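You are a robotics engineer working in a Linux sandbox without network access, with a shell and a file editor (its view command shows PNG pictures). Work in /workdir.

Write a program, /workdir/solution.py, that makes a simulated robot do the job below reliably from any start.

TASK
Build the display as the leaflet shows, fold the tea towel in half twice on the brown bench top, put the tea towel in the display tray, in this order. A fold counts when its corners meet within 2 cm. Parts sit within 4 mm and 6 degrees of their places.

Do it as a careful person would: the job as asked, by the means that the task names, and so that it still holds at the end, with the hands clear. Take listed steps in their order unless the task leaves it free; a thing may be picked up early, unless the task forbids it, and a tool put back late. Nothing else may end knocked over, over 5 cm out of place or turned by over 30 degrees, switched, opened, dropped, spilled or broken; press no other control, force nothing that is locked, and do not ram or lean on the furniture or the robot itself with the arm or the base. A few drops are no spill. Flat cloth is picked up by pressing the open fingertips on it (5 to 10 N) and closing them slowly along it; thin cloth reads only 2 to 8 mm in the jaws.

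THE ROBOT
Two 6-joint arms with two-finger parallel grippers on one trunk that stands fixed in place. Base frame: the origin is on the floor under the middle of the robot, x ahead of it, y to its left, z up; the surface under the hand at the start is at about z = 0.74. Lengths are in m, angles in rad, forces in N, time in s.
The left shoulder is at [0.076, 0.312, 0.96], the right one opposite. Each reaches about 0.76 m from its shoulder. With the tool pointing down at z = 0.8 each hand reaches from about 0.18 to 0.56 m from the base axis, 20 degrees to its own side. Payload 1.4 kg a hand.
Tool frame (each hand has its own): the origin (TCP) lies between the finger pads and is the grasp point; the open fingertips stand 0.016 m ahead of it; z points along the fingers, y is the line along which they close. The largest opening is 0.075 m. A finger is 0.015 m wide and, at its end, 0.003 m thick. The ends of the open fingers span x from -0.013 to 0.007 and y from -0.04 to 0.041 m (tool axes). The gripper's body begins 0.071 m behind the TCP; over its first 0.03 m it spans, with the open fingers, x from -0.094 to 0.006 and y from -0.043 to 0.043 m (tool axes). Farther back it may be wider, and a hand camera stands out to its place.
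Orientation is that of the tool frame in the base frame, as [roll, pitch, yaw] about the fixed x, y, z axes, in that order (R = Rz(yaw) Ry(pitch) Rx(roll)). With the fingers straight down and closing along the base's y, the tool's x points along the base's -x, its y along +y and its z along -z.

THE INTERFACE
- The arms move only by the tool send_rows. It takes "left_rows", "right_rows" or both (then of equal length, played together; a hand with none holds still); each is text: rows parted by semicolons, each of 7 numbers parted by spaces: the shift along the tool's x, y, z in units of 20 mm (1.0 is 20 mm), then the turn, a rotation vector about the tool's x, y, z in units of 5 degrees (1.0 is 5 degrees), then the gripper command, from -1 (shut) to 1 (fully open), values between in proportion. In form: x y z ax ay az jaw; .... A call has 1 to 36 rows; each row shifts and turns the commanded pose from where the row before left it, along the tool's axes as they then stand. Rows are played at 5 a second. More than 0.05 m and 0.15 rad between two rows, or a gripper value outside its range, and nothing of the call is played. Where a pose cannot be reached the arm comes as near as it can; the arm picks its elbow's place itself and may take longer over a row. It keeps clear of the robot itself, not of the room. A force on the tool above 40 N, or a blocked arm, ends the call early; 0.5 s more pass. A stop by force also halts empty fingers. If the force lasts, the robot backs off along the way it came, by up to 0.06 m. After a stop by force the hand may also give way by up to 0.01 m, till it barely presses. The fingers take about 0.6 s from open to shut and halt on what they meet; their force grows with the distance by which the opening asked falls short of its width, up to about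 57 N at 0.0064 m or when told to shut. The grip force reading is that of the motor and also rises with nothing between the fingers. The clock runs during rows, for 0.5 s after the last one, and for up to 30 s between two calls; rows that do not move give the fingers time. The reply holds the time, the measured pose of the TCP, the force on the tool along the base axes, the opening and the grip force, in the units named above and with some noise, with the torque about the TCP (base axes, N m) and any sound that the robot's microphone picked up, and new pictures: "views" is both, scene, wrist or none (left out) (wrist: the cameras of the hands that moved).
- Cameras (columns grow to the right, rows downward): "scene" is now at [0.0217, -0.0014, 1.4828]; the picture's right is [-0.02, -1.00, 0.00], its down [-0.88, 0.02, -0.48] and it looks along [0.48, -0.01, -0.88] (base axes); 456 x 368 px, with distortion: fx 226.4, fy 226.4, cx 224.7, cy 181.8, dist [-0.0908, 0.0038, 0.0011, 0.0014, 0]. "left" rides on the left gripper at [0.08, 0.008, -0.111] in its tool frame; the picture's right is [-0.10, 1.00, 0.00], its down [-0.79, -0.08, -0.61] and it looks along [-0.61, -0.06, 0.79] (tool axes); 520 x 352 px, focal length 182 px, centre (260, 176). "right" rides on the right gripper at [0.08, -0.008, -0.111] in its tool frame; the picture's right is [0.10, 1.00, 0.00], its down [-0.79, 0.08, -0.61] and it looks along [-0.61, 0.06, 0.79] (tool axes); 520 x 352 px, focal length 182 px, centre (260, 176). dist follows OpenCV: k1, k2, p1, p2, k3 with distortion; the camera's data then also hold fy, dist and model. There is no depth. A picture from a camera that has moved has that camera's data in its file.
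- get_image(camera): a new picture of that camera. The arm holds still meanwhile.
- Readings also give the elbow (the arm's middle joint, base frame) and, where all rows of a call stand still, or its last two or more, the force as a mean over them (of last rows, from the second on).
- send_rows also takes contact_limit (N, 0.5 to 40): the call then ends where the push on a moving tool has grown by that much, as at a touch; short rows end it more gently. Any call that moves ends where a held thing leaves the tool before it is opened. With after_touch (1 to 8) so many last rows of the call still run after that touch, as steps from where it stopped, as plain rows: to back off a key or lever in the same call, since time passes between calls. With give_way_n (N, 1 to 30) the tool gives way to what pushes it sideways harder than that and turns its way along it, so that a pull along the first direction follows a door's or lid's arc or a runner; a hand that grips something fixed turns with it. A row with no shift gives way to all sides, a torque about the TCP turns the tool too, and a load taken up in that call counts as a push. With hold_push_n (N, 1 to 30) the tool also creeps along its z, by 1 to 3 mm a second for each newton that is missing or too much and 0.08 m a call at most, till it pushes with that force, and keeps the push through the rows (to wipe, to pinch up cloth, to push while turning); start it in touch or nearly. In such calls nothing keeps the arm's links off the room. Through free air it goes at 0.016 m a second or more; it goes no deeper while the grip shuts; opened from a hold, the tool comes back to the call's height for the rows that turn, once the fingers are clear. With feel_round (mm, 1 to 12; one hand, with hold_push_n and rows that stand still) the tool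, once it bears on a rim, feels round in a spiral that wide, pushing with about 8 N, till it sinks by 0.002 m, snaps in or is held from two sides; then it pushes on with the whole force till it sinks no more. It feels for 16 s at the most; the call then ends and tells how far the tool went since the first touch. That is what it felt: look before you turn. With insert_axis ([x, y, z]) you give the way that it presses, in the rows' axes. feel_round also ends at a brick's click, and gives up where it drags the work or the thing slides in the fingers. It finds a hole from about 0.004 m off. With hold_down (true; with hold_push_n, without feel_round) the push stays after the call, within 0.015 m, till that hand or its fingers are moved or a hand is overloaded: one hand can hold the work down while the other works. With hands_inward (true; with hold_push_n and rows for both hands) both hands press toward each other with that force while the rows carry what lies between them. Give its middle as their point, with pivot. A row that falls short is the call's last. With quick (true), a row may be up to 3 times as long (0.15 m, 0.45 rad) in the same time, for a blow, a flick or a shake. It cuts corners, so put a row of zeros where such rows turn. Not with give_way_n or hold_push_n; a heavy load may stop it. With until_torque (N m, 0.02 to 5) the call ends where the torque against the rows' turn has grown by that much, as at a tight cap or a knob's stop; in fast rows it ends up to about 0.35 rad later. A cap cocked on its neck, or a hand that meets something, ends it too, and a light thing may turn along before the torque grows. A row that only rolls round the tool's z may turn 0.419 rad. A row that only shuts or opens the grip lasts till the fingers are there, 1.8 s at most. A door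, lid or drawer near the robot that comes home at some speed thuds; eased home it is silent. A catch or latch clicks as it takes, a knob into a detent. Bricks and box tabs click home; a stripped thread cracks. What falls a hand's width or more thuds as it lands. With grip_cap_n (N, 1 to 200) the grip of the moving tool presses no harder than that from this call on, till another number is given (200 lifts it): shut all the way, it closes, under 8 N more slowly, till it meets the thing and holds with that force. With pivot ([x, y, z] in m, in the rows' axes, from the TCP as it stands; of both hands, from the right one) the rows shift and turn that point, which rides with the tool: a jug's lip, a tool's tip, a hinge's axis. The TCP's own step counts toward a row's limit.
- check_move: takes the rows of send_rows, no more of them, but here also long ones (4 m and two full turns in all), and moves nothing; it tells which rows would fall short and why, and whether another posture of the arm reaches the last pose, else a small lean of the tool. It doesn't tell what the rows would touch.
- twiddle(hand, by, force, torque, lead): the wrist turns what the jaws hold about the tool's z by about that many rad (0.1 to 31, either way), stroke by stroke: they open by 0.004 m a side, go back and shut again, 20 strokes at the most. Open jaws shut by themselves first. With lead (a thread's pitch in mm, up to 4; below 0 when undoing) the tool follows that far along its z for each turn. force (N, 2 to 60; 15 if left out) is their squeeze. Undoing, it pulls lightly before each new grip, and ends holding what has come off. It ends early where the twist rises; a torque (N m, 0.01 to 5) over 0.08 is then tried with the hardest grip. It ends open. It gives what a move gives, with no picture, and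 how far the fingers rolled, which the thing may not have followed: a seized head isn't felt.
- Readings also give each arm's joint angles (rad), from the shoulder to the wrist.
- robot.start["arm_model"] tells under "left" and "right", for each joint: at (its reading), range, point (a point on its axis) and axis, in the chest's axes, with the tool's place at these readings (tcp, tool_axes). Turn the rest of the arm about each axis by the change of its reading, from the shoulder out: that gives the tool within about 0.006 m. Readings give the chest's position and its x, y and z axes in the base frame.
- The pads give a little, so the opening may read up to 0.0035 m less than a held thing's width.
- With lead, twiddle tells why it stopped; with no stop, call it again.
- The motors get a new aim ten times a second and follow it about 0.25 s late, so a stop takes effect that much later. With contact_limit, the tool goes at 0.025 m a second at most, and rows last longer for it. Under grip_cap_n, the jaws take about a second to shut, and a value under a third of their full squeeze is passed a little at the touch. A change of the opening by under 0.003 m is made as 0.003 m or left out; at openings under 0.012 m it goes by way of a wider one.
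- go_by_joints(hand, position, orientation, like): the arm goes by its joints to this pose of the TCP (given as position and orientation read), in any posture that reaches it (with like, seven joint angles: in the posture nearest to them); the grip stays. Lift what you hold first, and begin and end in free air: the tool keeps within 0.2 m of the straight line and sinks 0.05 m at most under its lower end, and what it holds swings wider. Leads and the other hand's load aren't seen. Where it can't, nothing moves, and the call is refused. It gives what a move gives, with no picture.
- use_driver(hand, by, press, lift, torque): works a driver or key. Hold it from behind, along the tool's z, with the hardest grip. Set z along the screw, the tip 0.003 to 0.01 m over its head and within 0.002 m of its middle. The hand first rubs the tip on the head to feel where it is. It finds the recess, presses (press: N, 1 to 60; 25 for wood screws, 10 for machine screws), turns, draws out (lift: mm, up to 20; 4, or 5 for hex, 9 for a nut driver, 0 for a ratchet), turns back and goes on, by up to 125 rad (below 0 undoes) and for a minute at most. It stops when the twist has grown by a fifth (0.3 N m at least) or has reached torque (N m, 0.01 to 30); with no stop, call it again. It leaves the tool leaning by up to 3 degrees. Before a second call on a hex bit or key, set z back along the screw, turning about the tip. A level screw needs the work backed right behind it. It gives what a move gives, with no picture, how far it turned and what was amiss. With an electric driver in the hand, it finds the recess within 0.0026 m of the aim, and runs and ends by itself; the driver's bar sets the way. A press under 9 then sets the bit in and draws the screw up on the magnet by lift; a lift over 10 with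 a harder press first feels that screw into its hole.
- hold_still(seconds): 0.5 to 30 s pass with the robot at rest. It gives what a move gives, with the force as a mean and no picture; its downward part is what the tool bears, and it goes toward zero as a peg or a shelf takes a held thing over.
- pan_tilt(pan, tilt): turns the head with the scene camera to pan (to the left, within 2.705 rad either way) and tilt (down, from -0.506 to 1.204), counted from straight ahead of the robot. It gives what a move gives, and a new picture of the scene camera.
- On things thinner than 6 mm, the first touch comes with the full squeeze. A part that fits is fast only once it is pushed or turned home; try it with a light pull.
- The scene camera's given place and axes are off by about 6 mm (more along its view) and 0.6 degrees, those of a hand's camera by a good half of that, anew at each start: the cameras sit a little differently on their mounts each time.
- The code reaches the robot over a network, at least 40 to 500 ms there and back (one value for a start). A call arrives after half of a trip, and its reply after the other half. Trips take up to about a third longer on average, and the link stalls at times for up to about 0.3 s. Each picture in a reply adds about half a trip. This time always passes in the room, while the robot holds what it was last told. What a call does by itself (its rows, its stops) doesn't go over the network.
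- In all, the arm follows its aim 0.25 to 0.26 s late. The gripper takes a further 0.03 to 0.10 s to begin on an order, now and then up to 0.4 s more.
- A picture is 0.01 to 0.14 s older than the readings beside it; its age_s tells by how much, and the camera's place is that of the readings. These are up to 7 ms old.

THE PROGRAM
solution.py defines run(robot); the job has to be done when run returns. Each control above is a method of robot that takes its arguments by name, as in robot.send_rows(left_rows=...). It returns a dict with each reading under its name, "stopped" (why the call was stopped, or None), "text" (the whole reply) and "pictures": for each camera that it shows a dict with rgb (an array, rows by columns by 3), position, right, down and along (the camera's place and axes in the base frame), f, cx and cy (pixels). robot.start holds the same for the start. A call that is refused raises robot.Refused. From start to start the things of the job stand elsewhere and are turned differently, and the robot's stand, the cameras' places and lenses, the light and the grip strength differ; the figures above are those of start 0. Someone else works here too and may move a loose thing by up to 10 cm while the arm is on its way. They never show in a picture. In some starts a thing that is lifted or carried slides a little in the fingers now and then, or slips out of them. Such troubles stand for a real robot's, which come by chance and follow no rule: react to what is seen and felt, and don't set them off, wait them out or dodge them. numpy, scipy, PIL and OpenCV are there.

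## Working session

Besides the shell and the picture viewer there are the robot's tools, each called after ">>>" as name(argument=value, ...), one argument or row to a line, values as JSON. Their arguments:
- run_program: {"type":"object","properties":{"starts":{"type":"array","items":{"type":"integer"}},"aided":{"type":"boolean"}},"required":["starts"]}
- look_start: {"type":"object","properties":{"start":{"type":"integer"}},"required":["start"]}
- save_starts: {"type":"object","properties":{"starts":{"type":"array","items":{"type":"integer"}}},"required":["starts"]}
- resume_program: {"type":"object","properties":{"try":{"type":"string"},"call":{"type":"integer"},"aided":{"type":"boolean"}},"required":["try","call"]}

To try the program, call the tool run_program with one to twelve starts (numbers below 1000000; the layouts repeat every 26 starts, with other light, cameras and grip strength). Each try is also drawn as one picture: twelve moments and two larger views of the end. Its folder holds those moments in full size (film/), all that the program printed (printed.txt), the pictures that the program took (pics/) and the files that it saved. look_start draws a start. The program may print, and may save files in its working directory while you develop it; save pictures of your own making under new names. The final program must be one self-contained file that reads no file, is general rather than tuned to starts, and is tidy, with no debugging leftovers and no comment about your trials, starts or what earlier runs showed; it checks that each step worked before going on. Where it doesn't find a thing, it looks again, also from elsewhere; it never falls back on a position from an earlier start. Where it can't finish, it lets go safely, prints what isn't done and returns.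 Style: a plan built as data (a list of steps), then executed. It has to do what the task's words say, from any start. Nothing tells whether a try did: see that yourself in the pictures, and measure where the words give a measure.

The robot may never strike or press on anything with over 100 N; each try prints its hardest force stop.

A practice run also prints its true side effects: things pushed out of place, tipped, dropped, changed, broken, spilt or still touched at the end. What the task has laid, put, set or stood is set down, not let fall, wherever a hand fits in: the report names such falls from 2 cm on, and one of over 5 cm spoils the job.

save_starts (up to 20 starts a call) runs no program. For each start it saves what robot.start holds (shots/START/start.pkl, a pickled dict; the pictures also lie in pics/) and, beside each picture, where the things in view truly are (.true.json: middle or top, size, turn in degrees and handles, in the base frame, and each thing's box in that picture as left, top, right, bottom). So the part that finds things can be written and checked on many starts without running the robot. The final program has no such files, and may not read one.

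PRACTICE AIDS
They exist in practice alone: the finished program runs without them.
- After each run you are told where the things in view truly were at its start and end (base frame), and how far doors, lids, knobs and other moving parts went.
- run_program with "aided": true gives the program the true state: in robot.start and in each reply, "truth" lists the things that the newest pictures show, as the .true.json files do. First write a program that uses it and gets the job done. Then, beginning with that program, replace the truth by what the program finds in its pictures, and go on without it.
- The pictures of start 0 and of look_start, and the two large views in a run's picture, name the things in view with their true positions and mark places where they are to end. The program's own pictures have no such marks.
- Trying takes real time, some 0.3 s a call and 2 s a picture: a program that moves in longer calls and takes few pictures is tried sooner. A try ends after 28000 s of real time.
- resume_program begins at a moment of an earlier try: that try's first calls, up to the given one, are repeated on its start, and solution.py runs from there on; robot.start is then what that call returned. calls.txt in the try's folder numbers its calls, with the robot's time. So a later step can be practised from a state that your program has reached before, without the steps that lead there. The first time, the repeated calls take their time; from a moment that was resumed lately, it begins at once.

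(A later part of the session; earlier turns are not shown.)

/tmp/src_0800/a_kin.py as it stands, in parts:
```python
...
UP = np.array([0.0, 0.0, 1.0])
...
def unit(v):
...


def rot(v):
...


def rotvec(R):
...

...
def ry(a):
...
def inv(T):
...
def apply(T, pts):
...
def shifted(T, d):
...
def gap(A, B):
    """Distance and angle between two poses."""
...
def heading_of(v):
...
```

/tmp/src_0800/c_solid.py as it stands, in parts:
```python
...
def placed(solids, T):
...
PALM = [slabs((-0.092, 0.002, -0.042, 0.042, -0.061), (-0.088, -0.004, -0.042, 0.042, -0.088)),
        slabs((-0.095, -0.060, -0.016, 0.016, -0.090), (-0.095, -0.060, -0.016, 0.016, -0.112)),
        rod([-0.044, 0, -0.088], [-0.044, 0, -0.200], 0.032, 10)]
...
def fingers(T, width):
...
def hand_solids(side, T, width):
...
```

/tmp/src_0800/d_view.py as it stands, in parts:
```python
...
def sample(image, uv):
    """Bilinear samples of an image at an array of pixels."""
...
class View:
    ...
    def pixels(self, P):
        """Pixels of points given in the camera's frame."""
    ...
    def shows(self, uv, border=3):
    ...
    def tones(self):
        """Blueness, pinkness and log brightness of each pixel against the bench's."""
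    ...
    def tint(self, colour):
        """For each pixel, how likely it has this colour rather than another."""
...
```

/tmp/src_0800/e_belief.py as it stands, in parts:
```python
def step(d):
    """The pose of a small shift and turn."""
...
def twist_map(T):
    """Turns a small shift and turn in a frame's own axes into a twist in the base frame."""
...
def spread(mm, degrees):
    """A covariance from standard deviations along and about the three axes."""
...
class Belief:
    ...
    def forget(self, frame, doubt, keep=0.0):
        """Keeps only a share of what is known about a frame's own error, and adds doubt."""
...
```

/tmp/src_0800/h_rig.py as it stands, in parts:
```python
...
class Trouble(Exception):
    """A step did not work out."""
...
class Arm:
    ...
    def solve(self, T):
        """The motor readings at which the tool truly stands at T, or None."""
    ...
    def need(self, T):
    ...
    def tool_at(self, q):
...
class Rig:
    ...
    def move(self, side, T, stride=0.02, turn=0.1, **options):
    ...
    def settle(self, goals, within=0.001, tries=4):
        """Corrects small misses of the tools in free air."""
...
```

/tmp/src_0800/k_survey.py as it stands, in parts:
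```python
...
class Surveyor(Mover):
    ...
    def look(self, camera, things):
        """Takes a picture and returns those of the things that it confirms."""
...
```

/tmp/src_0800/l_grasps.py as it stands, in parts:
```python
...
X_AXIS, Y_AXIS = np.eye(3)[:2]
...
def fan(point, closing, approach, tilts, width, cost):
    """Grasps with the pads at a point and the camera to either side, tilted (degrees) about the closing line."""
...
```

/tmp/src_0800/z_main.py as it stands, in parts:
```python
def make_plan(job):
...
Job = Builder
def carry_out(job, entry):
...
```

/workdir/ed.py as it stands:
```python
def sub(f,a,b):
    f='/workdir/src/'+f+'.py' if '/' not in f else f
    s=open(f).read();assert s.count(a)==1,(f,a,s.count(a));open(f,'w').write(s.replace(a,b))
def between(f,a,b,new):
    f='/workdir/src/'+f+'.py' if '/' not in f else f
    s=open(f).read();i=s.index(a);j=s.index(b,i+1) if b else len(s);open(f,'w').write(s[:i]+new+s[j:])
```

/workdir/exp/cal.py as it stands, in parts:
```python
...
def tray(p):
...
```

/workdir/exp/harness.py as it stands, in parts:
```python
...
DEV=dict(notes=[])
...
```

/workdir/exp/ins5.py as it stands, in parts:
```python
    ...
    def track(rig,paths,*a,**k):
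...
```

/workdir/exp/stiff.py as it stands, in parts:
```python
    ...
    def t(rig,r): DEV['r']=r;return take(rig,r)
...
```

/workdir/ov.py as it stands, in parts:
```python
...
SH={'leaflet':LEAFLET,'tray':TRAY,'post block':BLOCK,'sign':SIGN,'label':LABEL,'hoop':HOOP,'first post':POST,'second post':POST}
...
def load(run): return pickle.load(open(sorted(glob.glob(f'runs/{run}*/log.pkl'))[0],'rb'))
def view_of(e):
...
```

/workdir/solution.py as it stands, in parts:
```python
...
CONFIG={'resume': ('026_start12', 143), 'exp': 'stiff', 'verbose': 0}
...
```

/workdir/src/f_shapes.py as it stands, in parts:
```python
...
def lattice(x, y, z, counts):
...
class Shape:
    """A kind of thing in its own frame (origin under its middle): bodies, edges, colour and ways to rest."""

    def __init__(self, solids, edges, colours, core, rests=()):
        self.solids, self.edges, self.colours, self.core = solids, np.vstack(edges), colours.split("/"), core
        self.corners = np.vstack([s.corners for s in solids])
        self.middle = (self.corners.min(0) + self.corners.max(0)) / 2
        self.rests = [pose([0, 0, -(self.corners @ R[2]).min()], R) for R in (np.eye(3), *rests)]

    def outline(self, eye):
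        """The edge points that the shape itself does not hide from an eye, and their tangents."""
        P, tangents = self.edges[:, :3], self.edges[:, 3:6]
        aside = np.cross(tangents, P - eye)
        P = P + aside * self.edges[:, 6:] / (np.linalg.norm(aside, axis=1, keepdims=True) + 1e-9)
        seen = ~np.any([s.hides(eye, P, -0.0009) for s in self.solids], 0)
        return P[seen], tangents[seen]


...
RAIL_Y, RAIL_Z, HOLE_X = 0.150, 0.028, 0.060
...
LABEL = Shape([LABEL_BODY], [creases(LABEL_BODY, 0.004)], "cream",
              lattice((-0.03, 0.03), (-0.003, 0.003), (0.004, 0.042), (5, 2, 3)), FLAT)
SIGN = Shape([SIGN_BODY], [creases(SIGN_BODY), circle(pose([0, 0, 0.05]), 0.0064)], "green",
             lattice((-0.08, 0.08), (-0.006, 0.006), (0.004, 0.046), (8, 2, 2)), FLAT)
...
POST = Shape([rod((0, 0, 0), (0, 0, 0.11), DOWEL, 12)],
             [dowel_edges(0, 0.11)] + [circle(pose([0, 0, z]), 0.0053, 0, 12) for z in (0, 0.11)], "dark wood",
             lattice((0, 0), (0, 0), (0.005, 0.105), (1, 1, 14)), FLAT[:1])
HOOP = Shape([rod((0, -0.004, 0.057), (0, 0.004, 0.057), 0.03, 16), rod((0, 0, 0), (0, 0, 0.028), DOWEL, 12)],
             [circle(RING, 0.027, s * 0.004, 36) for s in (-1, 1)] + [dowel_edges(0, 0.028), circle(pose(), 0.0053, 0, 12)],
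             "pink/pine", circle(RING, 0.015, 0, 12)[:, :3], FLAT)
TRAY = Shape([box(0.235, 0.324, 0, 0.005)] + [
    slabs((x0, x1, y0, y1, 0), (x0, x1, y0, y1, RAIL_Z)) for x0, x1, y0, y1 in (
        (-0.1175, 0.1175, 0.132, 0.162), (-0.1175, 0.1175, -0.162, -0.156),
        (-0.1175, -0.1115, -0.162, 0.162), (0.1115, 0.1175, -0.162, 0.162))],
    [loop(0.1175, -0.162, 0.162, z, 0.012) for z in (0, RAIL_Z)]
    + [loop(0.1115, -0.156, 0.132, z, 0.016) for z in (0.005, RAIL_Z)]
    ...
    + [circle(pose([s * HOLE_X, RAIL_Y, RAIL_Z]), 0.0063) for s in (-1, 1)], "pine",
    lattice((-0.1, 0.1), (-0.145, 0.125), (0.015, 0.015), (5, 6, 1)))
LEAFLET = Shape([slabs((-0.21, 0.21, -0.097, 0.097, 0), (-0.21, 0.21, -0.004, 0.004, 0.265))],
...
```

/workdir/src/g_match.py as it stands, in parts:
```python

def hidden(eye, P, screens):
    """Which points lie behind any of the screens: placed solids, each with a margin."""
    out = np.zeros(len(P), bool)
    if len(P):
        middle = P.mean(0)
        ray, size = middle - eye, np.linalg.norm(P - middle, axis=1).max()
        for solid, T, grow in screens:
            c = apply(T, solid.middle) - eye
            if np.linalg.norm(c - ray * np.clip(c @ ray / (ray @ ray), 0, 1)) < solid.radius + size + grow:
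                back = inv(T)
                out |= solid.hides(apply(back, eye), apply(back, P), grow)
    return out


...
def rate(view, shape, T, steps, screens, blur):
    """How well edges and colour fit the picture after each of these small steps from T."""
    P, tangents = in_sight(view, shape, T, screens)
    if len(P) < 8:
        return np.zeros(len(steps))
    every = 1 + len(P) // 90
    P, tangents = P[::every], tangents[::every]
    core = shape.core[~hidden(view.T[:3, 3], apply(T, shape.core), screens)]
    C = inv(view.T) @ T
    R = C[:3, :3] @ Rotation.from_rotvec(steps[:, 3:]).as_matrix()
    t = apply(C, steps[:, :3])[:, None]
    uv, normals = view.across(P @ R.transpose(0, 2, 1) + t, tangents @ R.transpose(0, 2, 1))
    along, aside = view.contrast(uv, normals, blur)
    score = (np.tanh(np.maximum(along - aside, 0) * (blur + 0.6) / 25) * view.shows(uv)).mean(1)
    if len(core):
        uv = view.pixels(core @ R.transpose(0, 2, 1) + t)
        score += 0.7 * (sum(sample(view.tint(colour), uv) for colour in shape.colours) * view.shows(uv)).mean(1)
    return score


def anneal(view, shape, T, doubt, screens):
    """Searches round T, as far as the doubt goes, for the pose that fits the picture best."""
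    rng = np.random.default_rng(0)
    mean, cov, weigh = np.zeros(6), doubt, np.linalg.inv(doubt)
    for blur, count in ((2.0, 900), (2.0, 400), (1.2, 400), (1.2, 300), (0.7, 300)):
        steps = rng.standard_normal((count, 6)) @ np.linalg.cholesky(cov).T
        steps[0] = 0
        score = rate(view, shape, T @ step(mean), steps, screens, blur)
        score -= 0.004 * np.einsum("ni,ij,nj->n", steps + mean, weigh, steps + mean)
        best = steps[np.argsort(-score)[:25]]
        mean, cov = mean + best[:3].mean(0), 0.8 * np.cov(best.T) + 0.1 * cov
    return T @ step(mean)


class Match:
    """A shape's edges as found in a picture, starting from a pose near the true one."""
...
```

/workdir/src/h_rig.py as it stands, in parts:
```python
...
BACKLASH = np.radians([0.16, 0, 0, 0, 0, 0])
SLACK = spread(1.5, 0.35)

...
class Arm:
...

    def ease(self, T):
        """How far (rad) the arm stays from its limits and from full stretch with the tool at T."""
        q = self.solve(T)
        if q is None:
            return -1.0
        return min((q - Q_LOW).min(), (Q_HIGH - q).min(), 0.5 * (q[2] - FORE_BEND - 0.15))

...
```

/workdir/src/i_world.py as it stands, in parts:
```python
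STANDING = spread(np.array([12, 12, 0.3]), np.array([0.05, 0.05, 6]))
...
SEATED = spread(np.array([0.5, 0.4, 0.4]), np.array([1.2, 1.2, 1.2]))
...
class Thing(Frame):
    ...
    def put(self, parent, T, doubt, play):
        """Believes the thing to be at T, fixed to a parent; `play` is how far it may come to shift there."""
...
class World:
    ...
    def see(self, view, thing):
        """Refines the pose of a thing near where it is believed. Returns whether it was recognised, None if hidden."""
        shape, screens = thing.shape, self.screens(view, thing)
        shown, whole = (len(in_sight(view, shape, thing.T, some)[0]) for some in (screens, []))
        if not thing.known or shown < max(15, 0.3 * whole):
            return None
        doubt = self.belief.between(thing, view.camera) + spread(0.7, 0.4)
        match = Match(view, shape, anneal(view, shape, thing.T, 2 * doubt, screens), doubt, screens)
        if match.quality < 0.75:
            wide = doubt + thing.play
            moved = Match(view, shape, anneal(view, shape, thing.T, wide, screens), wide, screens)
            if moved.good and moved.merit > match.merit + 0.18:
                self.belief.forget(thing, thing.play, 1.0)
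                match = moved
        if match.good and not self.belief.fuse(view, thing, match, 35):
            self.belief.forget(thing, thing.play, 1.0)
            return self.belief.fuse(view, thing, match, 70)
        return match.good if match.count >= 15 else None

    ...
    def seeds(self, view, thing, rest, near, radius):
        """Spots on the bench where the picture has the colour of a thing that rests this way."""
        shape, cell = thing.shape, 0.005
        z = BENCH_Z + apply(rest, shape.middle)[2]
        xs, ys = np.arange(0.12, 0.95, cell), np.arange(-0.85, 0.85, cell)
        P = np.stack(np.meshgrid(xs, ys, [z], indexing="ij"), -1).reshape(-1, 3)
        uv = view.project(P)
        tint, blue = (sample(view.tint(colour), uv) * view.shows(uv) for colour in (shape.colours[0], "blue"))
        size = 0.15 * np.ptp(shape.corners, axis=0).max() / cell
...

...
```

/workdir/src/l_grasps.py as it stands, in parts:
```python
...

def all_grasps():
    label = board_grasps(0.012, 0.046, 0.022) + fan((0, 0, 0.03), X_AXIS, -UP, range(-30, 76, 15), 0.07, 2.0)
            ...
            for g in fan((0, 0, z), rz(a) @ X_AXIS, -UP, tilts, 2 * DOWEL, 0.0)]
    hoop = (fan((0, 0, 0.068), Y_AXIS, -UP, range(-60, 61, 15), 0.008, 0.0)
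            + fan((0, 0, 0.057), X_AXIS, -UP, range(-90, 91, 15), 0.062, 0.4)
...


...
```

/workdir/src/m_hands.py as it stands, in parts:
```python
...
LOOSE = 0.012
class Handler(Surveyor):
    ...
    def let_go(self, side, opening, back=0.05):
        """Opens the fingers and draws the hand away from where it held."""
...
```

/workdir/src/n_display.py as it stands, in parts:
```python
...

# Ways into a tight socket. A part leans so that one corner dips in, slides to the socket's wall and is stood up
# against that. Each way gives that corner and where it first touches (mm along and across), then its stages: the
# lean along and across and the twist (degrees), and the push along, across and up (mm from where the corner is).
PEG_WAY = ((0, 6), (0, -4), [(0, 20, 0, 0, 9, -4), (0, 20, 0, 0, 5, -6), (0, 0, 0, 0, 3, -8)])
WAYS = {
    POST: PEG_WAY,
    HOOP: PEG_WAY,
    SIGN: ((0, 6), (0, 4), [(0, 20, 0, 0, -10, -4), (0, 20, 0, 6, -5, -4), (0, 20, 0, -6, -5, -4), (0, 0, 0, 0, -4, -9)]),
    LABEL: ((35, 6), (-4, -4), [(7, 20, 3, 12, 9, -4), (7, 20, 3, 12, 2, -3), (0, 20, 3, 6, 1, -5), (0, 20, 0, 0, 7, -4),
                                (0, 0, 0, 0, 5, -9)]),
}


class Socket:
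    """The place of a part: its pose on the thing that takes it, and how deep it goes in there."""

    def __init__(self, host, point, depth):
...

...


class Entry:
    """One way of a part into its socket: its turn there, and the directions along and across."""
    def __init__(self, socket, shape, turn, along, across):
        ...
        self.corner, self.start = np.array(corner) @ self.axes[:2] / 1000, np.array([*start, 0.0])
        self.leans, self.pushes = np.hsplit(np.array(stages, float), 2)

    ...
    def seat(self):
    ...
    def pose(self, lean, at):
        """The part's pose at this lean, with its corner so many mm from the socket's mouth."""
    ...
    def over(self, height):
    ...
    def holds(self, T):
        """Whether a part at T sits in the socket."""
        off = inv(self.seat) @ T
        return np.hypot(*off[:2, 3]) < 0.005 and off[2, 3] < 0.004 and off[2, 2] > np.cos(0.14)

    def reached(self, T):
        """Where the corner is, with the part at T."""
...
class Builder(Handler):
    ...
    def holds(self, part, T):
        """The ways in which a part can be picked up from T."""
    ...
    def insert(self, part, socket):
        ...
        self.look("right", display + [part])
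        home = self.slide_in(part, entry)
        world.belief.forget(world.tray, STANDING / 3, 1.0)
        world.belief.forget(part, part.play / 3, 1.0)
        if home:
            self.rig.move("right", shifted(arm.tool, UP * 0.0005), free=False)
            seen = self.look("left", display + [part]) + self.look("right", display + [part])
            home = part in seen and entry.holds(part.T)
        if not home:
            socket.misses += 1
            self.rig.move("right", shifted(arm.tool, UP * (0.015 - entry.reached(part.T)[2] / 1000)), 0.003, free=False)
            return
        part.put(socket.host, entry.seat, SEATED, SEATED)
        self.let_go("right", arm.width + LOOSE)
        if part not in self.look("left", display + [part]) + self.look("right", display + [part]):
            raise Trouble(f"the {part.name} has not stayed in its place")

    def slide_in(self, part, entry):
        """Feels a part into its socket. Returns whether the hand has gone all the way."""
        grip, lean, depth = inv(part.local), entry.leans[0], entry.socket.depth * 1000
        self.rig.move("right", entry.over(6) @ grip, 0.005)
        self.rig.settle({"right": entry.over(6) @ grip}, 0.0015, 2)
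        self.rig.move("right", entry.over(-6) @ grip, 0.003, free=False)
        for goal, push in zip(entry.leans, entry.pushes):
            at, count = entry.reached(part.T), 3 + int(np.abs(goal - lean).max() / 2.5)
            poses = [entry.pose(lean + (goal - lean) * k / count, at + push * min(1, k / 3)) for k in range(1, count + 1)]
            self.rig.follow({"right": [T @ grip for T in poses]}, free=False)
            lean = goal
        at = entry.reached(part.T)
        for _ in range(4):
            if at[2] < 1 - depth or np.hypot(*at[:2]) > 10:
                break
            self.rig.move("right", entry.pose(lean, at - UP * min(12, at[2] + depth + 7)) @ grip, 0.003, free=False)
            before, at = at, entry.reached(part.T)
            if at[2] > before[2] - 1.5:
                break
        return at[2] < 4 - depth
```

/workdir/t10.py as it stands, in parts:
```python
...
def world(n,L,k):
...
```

View /workdir/v/a.png

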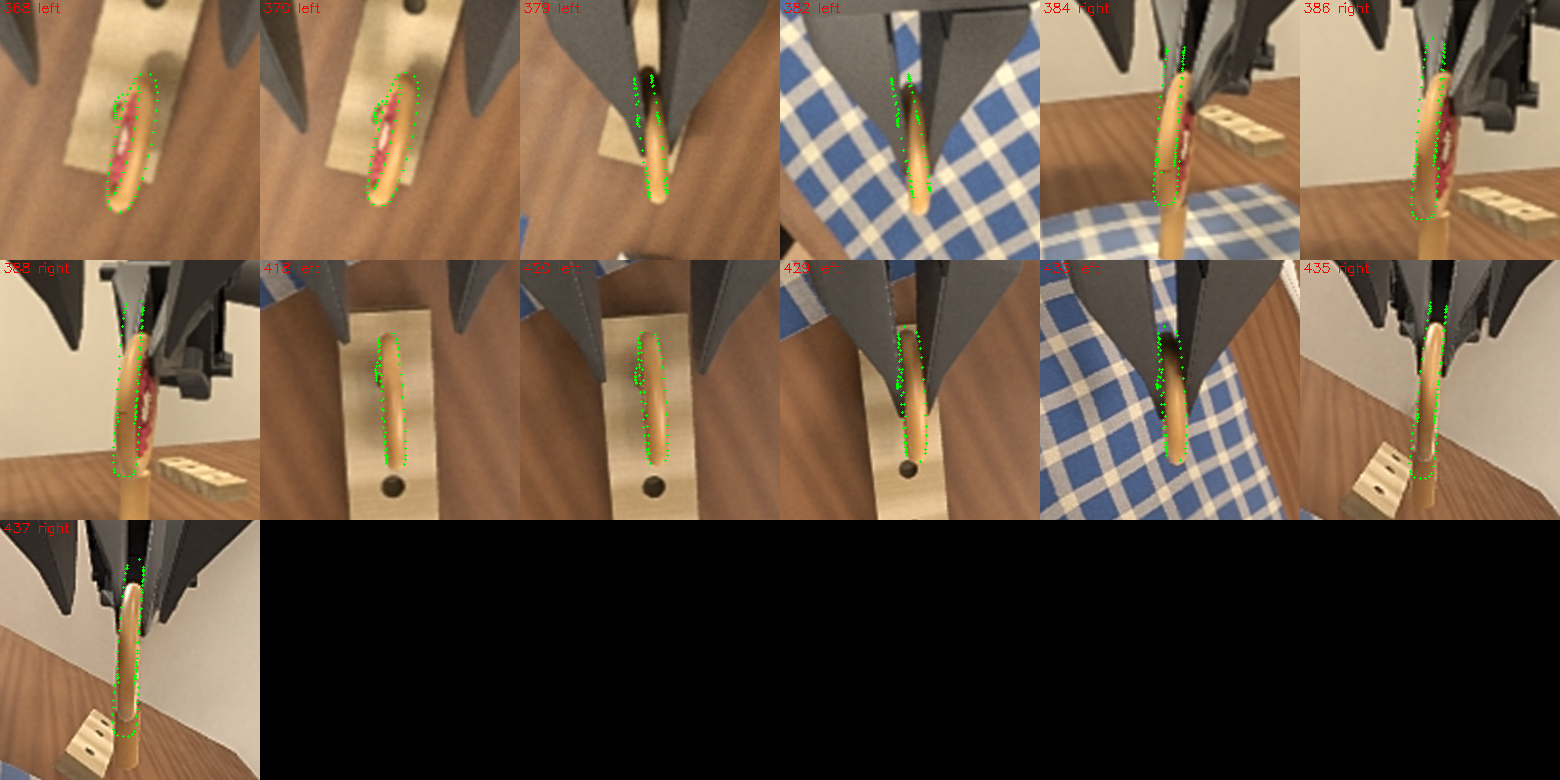

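```bash
cd /workdir && (python3 ov.py 026_start3 76-116; python3 ov.py 026_start9 81-140) | sed 's/True/T/g; s/False/F/g; s/tilt/t/g; s/|q[^u]*u/ u/g' | cut -c1-150;  python3 zoom.py 026_start3:80-90,026_start9:85-110 label 0.06 6
```

```text
76 r label T q0.87 s1.39 n48 u3 [-4  1  7] yaw 2 t 0/0
79 r label T q0.85 s1.51 n47 u12 [-3  4  4] yaw 2 t 21/21
80 r tray T q0.75 s1.13 n90 u7 [1 2 0] yaw 1 t 0/0
82 l tray T q0.78 s1.29 n201 u21 [1 1 0] yaw 1 t 0/0; label T q0.74 s1.37 n60 u7 [0 1 2] yaw 2 t 21/21
84 l tray T q0.51 s0.96 n251 u11 [1 2 0] yaw 1 t 0/0; label T q0.77 s1.04 n74 u1 [0 1 4] yaw 2 t 20/21
85 r tray T q0.79 s1.15 n90 u1 [1 1 0] yaw 1 t 0/0; label T q0.89 s1.46 n46 u2 [0 1 4] yaw 0 t 21/21
97 r label T q0.94 s1.04 n47 u3 [-1  3  1] yaw 1 t 21/20
98 r tray T q0.76 s1.05 n111 u0 [0 2 0] yaw 0 t 0/0
100 l tray T q0.76 s1.30 n189 u8 [1 1 0] yaw 1 t 0/0; label T q0.92 s1.44 n61 u1 [0 1 1] yaw 1 t 21/20
102 l tray T q0.54 s0.94 n260 u14 [1 1 0] yaw 1 t 0/0; label T q0.87 s1.13 n74 u2 [0 0 4] yaw 1 t 21/20
103 r tray T q0.75 s1.06 n110 u0 [1 1 0] yaw 1 t 0/0; label T q0.89 s1.11 n47 u7 [-1  0  4] yaw 2 t 21/20
114 l tray T q0.79 s0.99 n200 u3 [ 0 -4  0] yaw 1 t 0/0; label T q0.88 s0.99 n33 u6 [ 0 -1  1] yaw 0 t 1/0
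115 r tray T q0.76 s1.14 n84 u2 [ 0 -2  0] yaw 1 t 0/0; label T q0.74 s1.00 n31 u1 [ 0 -2  0] yaw 1 t 0/0
81 r label T q0.78 s1.40 n49 u3 [-2 -6  6] yaw 2 t 1/0
84 r label T q0.88 s1.52 n48 u17 [-1 -3  1] yaw 1 t 21/20
85 r tray T q0.62 s0.93 n106 u2 [ 0 -5  0] yaw -0 t 0/0
87 l tray T q0.87 s1.39 n175 u12 [ 0 -5  0] yaw -0 t 0/0; label T q0.82 s1.44 n60 u3 [ 1 -5  1] yaw 1 t 21/20
89 l tray T q0.56 s1.10 n263 u12 [ 0 -5  0] yaw -0 t 0/0; label T q0.93 s1.39 n74 u4 [ 0 -7  4] yaw 1 t 21/20
90 r tray T q0.59 s0.96 n107 u3 [ 0 -5  0] yaw -0 t 0/0; label T q0.90 s1.53 n49 u4 [-1 -6  4] yaw 1 t 22/20
102 r label T q0.85 s1.61 n48 u3 [-1 -3  0] yaw 2 t 21/20
103 r tray T q0.76 s1.14 n92 u1 [-2 -4  0] yaw -0 t 0/0
105 l tray T q0.84 s1.42 n197 u7 [-1 -5  0] yaw -0 t 0/0; label T q0.68 s1.42 n60 u5 [ 1 -5  1] yaw 1 t 21/20
107 l tray T q0.58 s1.07 n256 u7 [ 0 -4  0] yaw -0 t 0/0; label T q0.86 s1.26 n65 u4 [ 0 -6  4] yaw 1 t 21/20
108 r tray T q0.71 s1.13 n89 u1 [ 0 -5  0] yaw -0 t 0/0; label T q0.80 s1.54 n46 u2 [ 0 -6  4] yaw 1 t 20/20
121 r label T q0.98 s1.45 n48 u3 [-2 -5  7] yaw 2 t 20/21
122 r tray T q0.85 s1.27 n147 u2 [-2 -6  0] yaw -1 t 0/0
124 l tray T q0.69 s0.85 n256 u5 [-1 -7  0] yaw -1 t 0/0; label T q0.86 s0.94 n60 u15 [ 0 -8  1] yaw 1 t 20/21
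126 l tray T q0.86 s1.20 n241 u6 [-1 -8  0] yaw -1 t 0/0; label T q0.95 s1.17 n60 u2 [ 0 -8  1] yaw 1 t 21/21
127 r tray T q0.67 s1.21 n149 u5 [-1 -8  0] yaw -1 t 0/0; label T q0.79 s1.47 n47 u0 [ 0 -8  1] yaw 1 t 21/21
139 l tray T q0.85 s1.21 n198 u0 [-1 -7  0] yaw 1 t 0/0; label T q0.91 s1.20 n34 u1 [-1 -6  1] yaw 1 t 1/1
140 r tray T q0.75 s1.17 n84 u2 [-1 -6  0] yaw 1 t 0/0; label T q0.90 s1.39 n29 u2 [-1 -6  1] yaw -0 t 1/1
```

View /workdir/v/a.png

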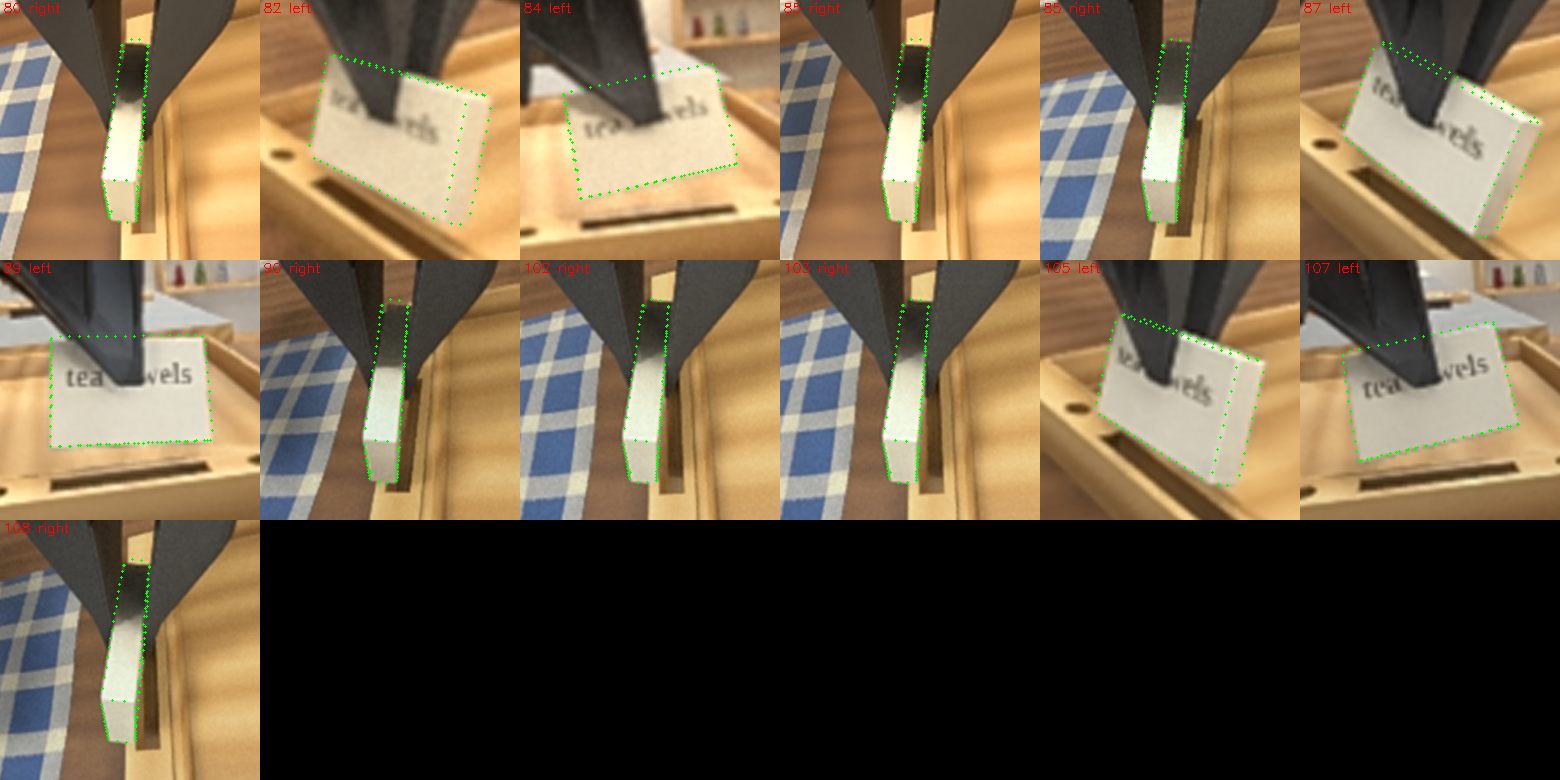

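```bash
cd /workdir && python3 ov.py 026_start9 1 4 89:110,210,430,320 107:110,210,430,330; cp v/a.png v/b.png; RAW=1 python3 ov.py 026_start9 1 4 89:110,210,430,320; python3 -c "
import cv2,numpy as np
a,b=cv2.imread('/workdir/v/a.png'),cv2.imread('/workdir/v/b.png');cv2.imwrite('/workdir/v/a.png',np.vstack([a,b]))"
```

```text
(no output)
```

View /workdir/v/a.png

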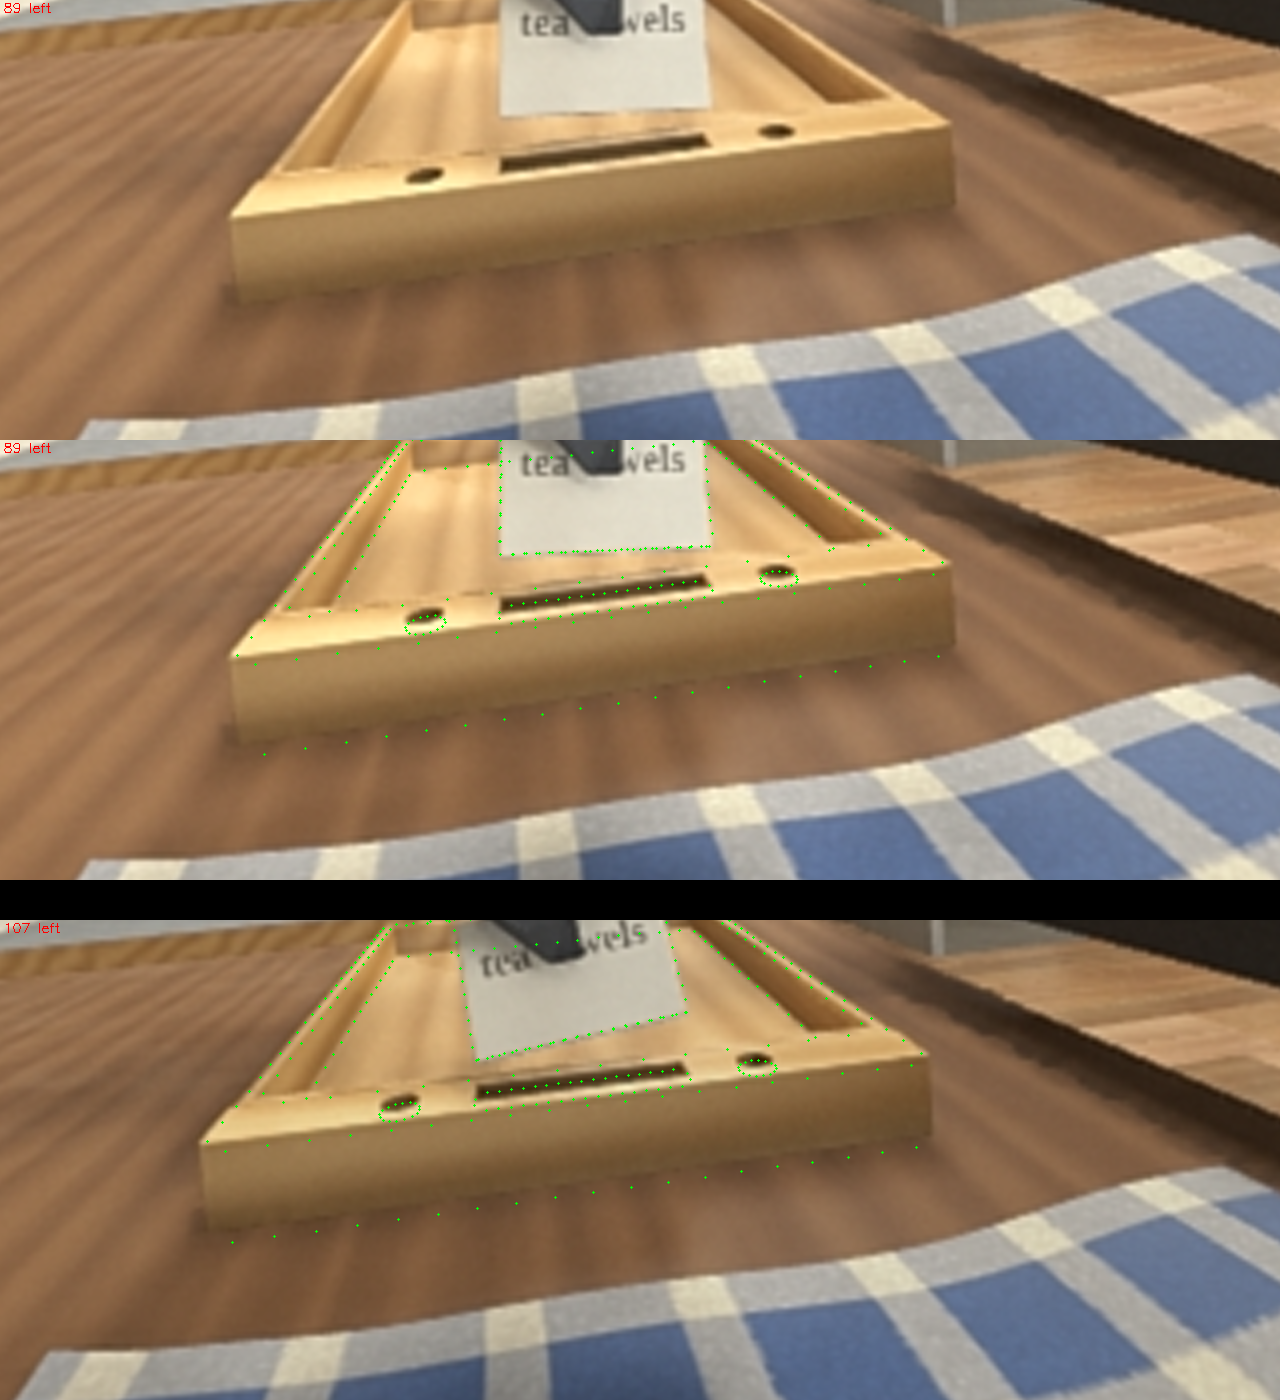

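```bash
cd /workdir && python3 - <<'E'
from ed import *
sub('f_shapes','self.solids, self.edges, self.colours, self.core = solids, np.vstack(edges), colours.split("/"), core','self.solids, self.edges, self.colour, self.core, self.pits = solids, np.vstack(edges), colour, core, pits')
sub('f_shapes','def __init__(self, solids, edges, colours, core, rests=()):','def __init__(self, solids, edges, colour, core, rests=(), pits=np.zeros((0, 3))):')
sub('f_shapes','bodies, edges, colour and ways to rest."""','bodies, edges, colour, ways to rest, dark pits."""')
sub('f_shapes','"pink/pine", circle','"pink", circle')
sub('f_shapes','''(0.015, 0.015), (5, 6, 1)))''','''(0.015, 0.015), (5, 6, 1)),
    pits=np.array([(x, RAIL_Y, RAIL_Z) for x in (-HOLE_X, -0.025, 0, 0.025, HOLE_X)]))''')
between('g_match','    core = shape.core[','    C = inv','''    core, pits = (some[~hidden(view.T[:3, 3], apply(T, some), screens)] for some in (shape.core, shape.pits))
''')
between('g_match','        score += 0.7','    return score','''        score += 0.7 * (sample(view.tint(shape.colour), uv) * view.shows(uv)).mean(1)
    if len(pits):
        uv = view.pixels(pits @ R.transpose(0, 2, 1) + t)
        score += PITW * (np.tanh(np.maximum(0.3 - sample(view.tones(), uv)[..., 2], 0)) * view.shows(uv)).mean(1)
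''')
sub('i_world','shape.colours[0]','shape.colour')
E
cat > t28.py <<'E'
from ov import *
import lib
rng=np.random.default_rng(0)
def screens_of(e,name):
    out=[(s,T,0.001) for n,T in e['things'].items() if n!=name for s in SH[n].solids]
    for h,(T,w) in e['tools'].items(): out+=[(s,P,0.003) for s,P in (fingers(T,w)+placed(PALM,T) if h==e['cam'] else hand_solids(h,T,w))]
    return out
res=[]
for run in sys.argv[1:]:
  es=[e for e in load(run) if e['cam']=='left' and any(n.startswith('tray') for n in e['notes'])][:12]
  for e in es:
    v=view_of(e);sc=screens_of(e,'tray');T0=e['things']['tray'];C=v.T
    doubt=lib.np.zeros((6,6));A=np.linalg.solve(twist_map(T0),twist_map(C));doubt=A@spread(2.0,0.4)@A.T+spread(0.7,0.4)
    starts=[T0@step(np.linalg.cholesky(doubt)@rng.normal(0,0.7,6)) for k in range(4)];row=[]
    for w in (0,0.3,0.6):
        lib.PITW=w
        row.append([Match(v,TRAY,anneal(v,TRAY,S,2*doubt,sc),doubt,sc).quality for S in starts])
    row=np.array(row);bad=(row<row.max()-0.1).sum(1);res.append(bad)
    if bad.any(): print(run,e['n'],row.round(2).tolist())
print(np.sum(res,0),len(res)*4)
E
(OMP_NUM_THREADS=1 python3 t28.py 026_start9 026_start0 > v/d0.txt &); OMP_NUM_THREADS=1 python3 t28.py 026_start3 026_start12; sleep 5; cat v/d0.txt
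```

```text
026_start3 84 [[0.51, 0.53, 0.53, 0.52], [0.52, 0.5, 0.74, 0.53], [0.75, 0.75, 0.75, 0.75]]
026_start3 102 [[0.53, 0.57, 0.54, 0.53], [0.76, 0.76, 0.76, 0.76], [0.75, 0.75, 0.73, 0.76]]
026_start3 114 [[0.75, 0.8, 0.75, 0.68], [0.8, 0.8, 0.8, 0.8], [0.8, 0.79, 0.79, 0.79]]
026_start3 118 [[0.68, 0.77, 0.75, 0.61], [0.78, 0.78, 0.75, 0.75], [0.78, 0.78, 0.75, 0.76]]
026_start3 158 [[0.53, 0.6, 0.52, 0.63], [0.53, 0.71, 0.51, 0.63], [0.5, 0.71, 0.51, 0.71]]
026_start3 213 [[0.63, 0.8, 0.51, 0.82], [0.66, 0.8, 0.45, 0.79], [0.65, 0.42, 0.42, 0.74]]
026_start12 102 [[0.73, 0.75, 0.83, 0.77], [0.72, 0.76, 0.76, 0.76], [0.77, 0.78, 0.81, 0.77]]
[15  8  5] 96
026_start9 89 [[0.53, 0.53, 0.54, 0.54], [0.83, 0.83, 0.83, 0.81], [0.84, 0.83, 0.84, 0.82]]
026_start9 107 [[0.57, 0.58, 0.57, 0.58], [0.82, 0.81, 0.79, 0.81], [0.8, 0.81, 0.8, 0.8]]
026_start9 126 [[0.72, 0.86, 0.85, 0.85], [0.84, 0.84, 0.85, 0.86], [0.69, 0.86, 0.85, 0.86]]
026_start9 139 [[0.86, 0.69, 0.62, 0.68], [0.86, 0.69, 0.71, 0.7], [0.86, 0.7, 0.69, 0.7]]
026_start9 143 [[0.84, 0.62, 0.85, 0.64], [0.84, 0.85, 0.84, 0.86], [0.85, 0.85, 0.85, 0.85]]
026_start9 184 [[0.6, 0.81, 0.68, 0.81], [0.62, 0.81, 0.81, 0.82], [0.81, 0.8, 0.81, 0.66]]
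026_start9 202 [[0.51, 0.66, 0.57, 0.61], [0.71, 0.43, 0.59, 0.54], [0.72, 0.65, 0.58, 0.58]]
026_start0 84 [[0.49, 0.63, 0.53, 0.64], [0.53, 0.5, 0.56, 0.69], [0.57, 0.51, 0.66, 0.69]]
026_start0 86 [[0.76, 0.86, 0.7, 0.76], [0.76, 0.86, 0.86, 0.76], [0.76, 0.86, 0.76, 0.76]]
026_start0 97 [[0.74, 0.74, 0.6, 0.72], [0.75, 0.75, 0.89, 0.75], [0.74, 0.74, 0.89, 0.75]]
026_start0 101 [[0.86, 0.85, 0.85, 0.62], [0.86, 0.86, 0.86, 0.87], [0.86, 0.86, 0.85, 0.86]]
026_start0 140 [[0.81, 0.81, 0.52, 0.82], [0.81, 0.81, 0.8, 0.81], [0.69, 0.81, 0.81, 0.82]]
[30 15 16] 96
```

```bash
cd /workdir && sed -i 's/PITW/0.5/' src/g_match.py && cat > t28.py <<'E'
from ov import *
import lib
def screens_of(e,name):
    out=[(s,T,0.001) for n,T in e['things'].items() if n!=name for s in SH[n].solids]
    for h,(T,w) in e['tools'].items(): out+=[(s,P,0.003) for s,P in (fingers(T,w)+placed(PALM,T) if h==e['cam'] else hand_solids(h,T,w))]
    return out
def ann(stages):
    def f(view, shape, T, doubt, screens):
        rng = np.random.default_rng(0)
        mean, cov, weigh = np.zeros(6), doubt, np.linalg.inv(doubt)
        for blur, count, back in stages:
            steps = rng.standard_normal((count, 6)) @ np.linalg.cholesky(cov+back*doubt).T
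            steps[0] = 0
            score = rate(view, shape, T @ step(mean), steps, screens, blur)
            score -= 0.004 * np.einsum("ni,ij,nj->n", steps + mean, weigh, steps + mean)
            best = steps[np.argsort(-score)[:25]]
            mean, cov = mean + best[:3].mean(0), 0.8 * np.cov(best.T) + 0.1 * cov
        return T @ step(mean)
    return f
def M(a): return lambda v,sh,S,d,sc: Match(v,sh,a(v,sh,S,2*d,sc),d,sc)
def shift_search(v,sh,T,sc,r=4):
    g=lattice((-r,r),(-r,r),(0,0),(2*r+1,2*r+1,1))/v.f[0]
    D=inv(T)@v.T;steps=np.array([np.r_[X[:3,3],rotvec(X[:3,:3])] for X in (D@pose(R=rot(a))@inv(D) for a in g)])
    s=rate(v,sh,T,steps,sc,0.7)-0.002*(g**2).sum(1)*v.f[0]**2/4
    return T@step(steps[s.argmax()])
def two(v,sh,S,d,sc):
    m=M(anneal)(v,sh,S,d,sc)
    T=shift_search(v,sh,m.T,sc)
    if gap(T,m.T)[1]>1e-4:
        m2=Match(v,sh,T,d,sc)
        if m2.merit>m.merit: return m2
    return m
fine=ann([(1.2,1200,0),(1.2,400,0),(0.7,400,0),(0.7,300,0)])
def both(v,sh,S,d,sc): return max([M(anneal)(v,sh,S,d,sc),M(fine)(v,sh,S,d,sc)],key=lambda m:m.merit)
def again(v,sh,S,d,sc):
    m=M(anneal)(v,sh,S,d,sc)
    return max([m,M(ann([(0.7,1200,0),(0.7,400,0),(0.7,300,0)]))(v,sh,m.T,d/3,sc)],key=lambda m:m.merit)
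V=[M(anneal),M(fine),M(ann([(2,900,0),(1.2,600,0.1),(0.7,900,0.1),(0.7,400,0),(0.7,300,0)])),two,both,again]
if __name__=='__main__':
  rng=np.random.default_rng(0);res=[];tm=np.zeros(len(V))
  for run in sys.argv[1:]:
    es=[e for e in load(run) if e['cam']=='left' and any(n.startswith('tray') for n in e['notes'])][:14]
    for e in es:
      v=view_of(e);sc=screens_of(e,'tray');T0=e['things']['tray'];C=v.T
      A=np.linalg.solve(twist_map(T0),twist_map(C));doubt=A@spread(2.0,0.4)@A.T+spread(0.7,0.4)
      starts=[T0@step(np.linalg.cholesky(doubt)@rng.normal(0,0.7,6)) for k in range(4)];row=[]
      for i,f in enumerate(V):
        t0=time.time();row.append([f(v,TRAY,S,doubt,sc).merit for S in starts]);tm[i]+=time.time()-t0
      row=np.array(row);res.append((row<row.max()-0.08).sum(1))
  print(np.sum(res,0),len(res)*4,tm/len(res)/4)
E
(OMP_NUM_THREADS=1 python3 t28.py 026_start9 026_start0 > v/d0.txt &); OMP_NUM_THREADS=1 python3 t28.py 026_start3 026_start12; sleep 9; cat v/d0.txt
```

```text
[12  4  6 10  3  7] 112 [0.173 0.14  0.17  0.175 0.282 0.263]
[18  6  8 16  4 13] 112 [0.172 0.138 0.168 0.169 0.276 0.257]
```

```bash
cd /workdir && python3 - <<'E'
from ed import *
sub('g_match','def anneal(view, shape, T, doubt, screens):','def anneal(view, shape, T, doubt, screens, stages=COARSE):')
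sub('g_match','in ((2.0, 900), (2.0, 400), (1.2, 400), (1.2, 300), (0.7, 300)):','in stages:')
sub('g_match','''

def hidden(''','''

# Stages of a search, each with the picture's blur in pixels and the number of poses tried.
COARSE = ((2.0, 900), (2.0, 400), (1.2, 400), (1.2, 300), (0.7, 300))
FINE = ((1.2, 1200), (1.2, 400), (0.7, 400), (0.7, 300))


def hidden(''')
sub('i_world','''        doubt = self.belief.between(thing, view.camera) + spread(0.7, 0.4)
        match = Match(view, shape, anneal(view, shape, thing.T, 2 * doubt, screens), doubt, screens)
''','''        if shape is HOOP and abs(unit(thing.middle - view.T[:3, 3]) @ thing.T[:3, 1]) < 0.3:
            return None
        doubt = self.belief.between(thing, view.camera) + spread(0.7, 0.4)
        match = max((Match(view, shape, anneal(view, shape, thing.T, 2 * doubt, screens, stages), doubt, screens)
                     for stages in (FINE, COARSE)), key=lambda match: match.merit)
''')
between('l_grasps','    hoop = (fan','    hoop += ','''    hoop = fan((0, 0, 0.057), X_AXIS, -UP, range(-90, 91, 15), 0.062, 0.4)
    for a in np.radians(np.arange(-90, 91, 22.5)):
        hoop += fan(UP * 0.057 + ry(a) @ UP * 0.016, Y_AXIS, -ry(a) @ UP, (-20, 0, 20), 0.008, 0.15 * a * a)
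''')
sub('h_rig','SLACK = spread','STIFFNESS = np.array([80.0, 80, 80, 15, 10, 10])\nSLACK = spread')
sub('h_rig','''    def ease(self, T):''','''    def pressing(self, T, point, force):
        """The joint angles to aim at, so that the tool, held up at T by a touch at a point, presses with this force."""
        q, local = self.need(T), apply(inv(T), point)
        levers = np.array([apply(self.tool_at(q + turn), local) - apply(self.tool_at(q), local) for turn in np.eye(6) * 1e-5])
        return q + levers @ force / 1e-5 / STIFFNESS

    def ease(self, T):''')
between('n_display','# Ways into','class Socket','''# Ways into a tight socket. A part leans so that one corner dips in, slides to the socket's wall and is stood up
# against that. Each way gives that corner and where it first touches (mm along and across), then its stages: the
# lean along and across and the twist (degrees), and the force along, across and up (N).
PEG_WAY = ((0, 6), (0, -4), [(0, 20, 0, 0, 3, -2), (0, 20, 0, 0, 2, -3), (0, 0, 0, 0, 1.2, -3.5)])
WAYS = {
    POST: PEG_WAY,
    HOOP: PEG_WAY,
    SIGN: ((0, 6), (0, 4), [(0, 20, 0, 0, -2.5, -2), (0, 20, 0, 1.5, -1.2, -2), (0, 20, 0, -1.5, -1.2, -2),
                            (0, 0, 0, 0, -1, -4)]),
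    LABEL: ((35, 6), (-4, -4), [(7, 20, 3, 3, 2.5, -2), (7, 20, 3, 3, 0.6, -2), (0, 20, 3, 1.5, 0.3, -2.5),
                                (0, 20, 0, 0, 2, -2), (0, 0, 0, 0, 1.2, -4)]),
}


''')
sub('n_display','self.leans, self.pushes = ','self.leans, self.forces = ')
sub('n_display','return np.hypot(*off[:2, 3]) < 0.005 and','return np.hypot(*off[:2, 3]) < 0.009 and')
between('n_display','        home = self.slide_in',None,'''        home = self.slide_in(part, entry)
        if home:
            world.tray.local = shifted(world.tray.T, (part.T - entry.seat)[:3, 3] * (0.7, 0.7, 0))
            self.rig.move("right", arm.tool, free=False)
        world.belief.forget(world.tray, STANDING / 3, 1.0)
        world.belief.forget(part, part.play / 3, 1.0)
        if not (home and part in self.look_twice(display + [part]) and entry.holds(part.T)):
            socket.misses += 1
            self.rig.move("right", shifted(arm.tool, UP * (0.015 - entry.reached(part.T)[2] / 1000)), 0.003, free=False)
            return
        if part.shape is HOOP:
            self.rig.move("right", pose(part.T[:3, 3], entry.seat[:3, :3]) @ inv(part.local), turn=0.02, free=False)
        part.put(socket.host, entry.seat, SEATED, SEATED)
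        self.let_go("right", arm.width + LOOSE)
        if part not in self.look_twice(display + [part]):
            raise Trouble(f"the {part.name} has not stayed in its place")

    def look_twice(self, things):
        return self.look("right", things) + self.look("left", things)

    def press(self, part, entry, stops):
        """Moves the part through leans, places of its corner and forces there. Returns where the corner gets to."""
        arm, path = self.arm["right"], []
        for lean, at, force in stops:
            T = entry.pose(lean, at)
            corner = apply(T @ inv(entry.turn), entry.corner)
            path.append(arm.pressing(T @ inv(part.local), corner, entry.socket.T[:3, :3] @ (force @ entry.axes)))
        self.rig.track({"right": path}, free=False)
        return entry.reached(part.T)

    def slide_in(self, part, entry):
        """Feels a part into its socket. Returns whether the hand has gone all the way."""
        lean, force, depth = entry.leans[0], -1.5 * UP, entry.socket.depth * 1000
        kept = np.array([entry.start[0] != 0, 1, 1])
        self.rig.move("right", entry.over(6) @ inv(part.local), 0.005)
        self.rig.settle({"right": entry.over(6) @ inv(part.local)}, 0.0015, 2)
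        at = self.press(part, entry, [(lean, entry.start + UP * z, force * (z < 0)) for z in (3, 0, -1)])
        for next_lean, next_force in zip(entry.leans, entry.forces):
            count = 3 + int(np.abs(next_lean - lean).max() / 2.5)
            at = self.press(part, entry, [(lean + (next_lean - lean) * k / count, at * kept,
                                           force + (next_force - force) * min(1, k / 3)) for k in range(1, count + 1)])
            lean, force = next_lean, next_force
        for _ in range(4):
            if at[2] < 1 - depth or np.hypot(*at[:2]) > 12:
                break
            before, at = at, self.press(part, entry, [(lean, at * kept - UP * z, -4 * UP) for z in (1, 2, 3)])
            if at[2] > before[2] - 1.5:
                break
        return at[2] < 4 - depth
''')
E
cat > exp/ins6.py <<'E'
def experiment(job):
    w=job.world;arm=job.arm['right'];plan=make_plan(job);start=int(re.findall(r'start(\d+)',os.getcwd())[0])
    target=CONFIG['which'][start];ways=CONFIG['ways'].get(target,[None]);rng=np.random.default_rng(start)
    for k in range(target):
        if k not in CONFIG.get('omit',{}).get(target,()): DEV['step']=k;carry_out(job,plan[k])
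    DEV['step']=target;g=Job.slide_in;tally={}
    def slide(j,p,e):
        shape=p.shape;display=[t for t in w.things if w.tray in (t,t.parent)]
        for k in range(CONFIG['per']):
            n=DEV['k']=DEV.get('k',-1)+1;i=n%len(ways)
            if ways[i]: WAYS[shape]=ways[i]
            e=Entry(e.socket,shape,heading_of(e.turn[:3,0]),*e.axes[:2])
            if k: j.rig.move('right',e.over(15)@inv(p.local),0.008);j.look_twice(display+[p])
            off=rng.normal(0,1.0,2).round(1);e.start=e.start+np.r_[off,0];e.start[0]*=1
            DEV['off']=off;DEV['at']=[];r=g(j,p,e)
            tally.setdefault(i,[]).append(int(r))
            if not r: print('     way',i,off)
            if r: w.tray.local=shifted(w.tray.T,(p.T-e.seat)[:3,3]*(.7,.7,0))
            w.belief.forget(w.tray,STANDING/3,1.0);w.belief.forget(p,p.play/3,1.0)
            j.rig.move('right',arm.tool,free=False)
            if k<CONFIG['per']-1: j.rig.move('right',shifted(arm.tool,UP*(0.015-e.reached(p.T)[2]/1000)),0.003,free=False)
        if DEV['k']>=CONFIG['total']-1: raise Exception('done')
        return False
    Job.slide_in=slide
    try: carry_out(job,plan[target])
    finally: print('tally',target,tally)
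E
python3 - <<'E'
from ed import *
sub('n_display','kept = np.array([entry.start[0] != 0, 1, 1])','kept = np.array([part.shape is LABEL, 1, 1])')
E
OMP_NUM_THREADS=1 python3 dry.py 1 3 9 12 0
```

```text
3 | d | pL sL pR i | pL h i i | pL h i | pL sL pR i | pL h i 16s
9 | d | pL sL pR i i i | pL h i i | pL h(0.5) i | pL sL pR i | pL h i 20s
12 | d | pL sL pR i | pL h i | pL h i | pL sL pR i | pL h i i 8s
0 | d | pL sL pR i | pL h i | pL h i i | pL sL pR i | pL h i 10s
```

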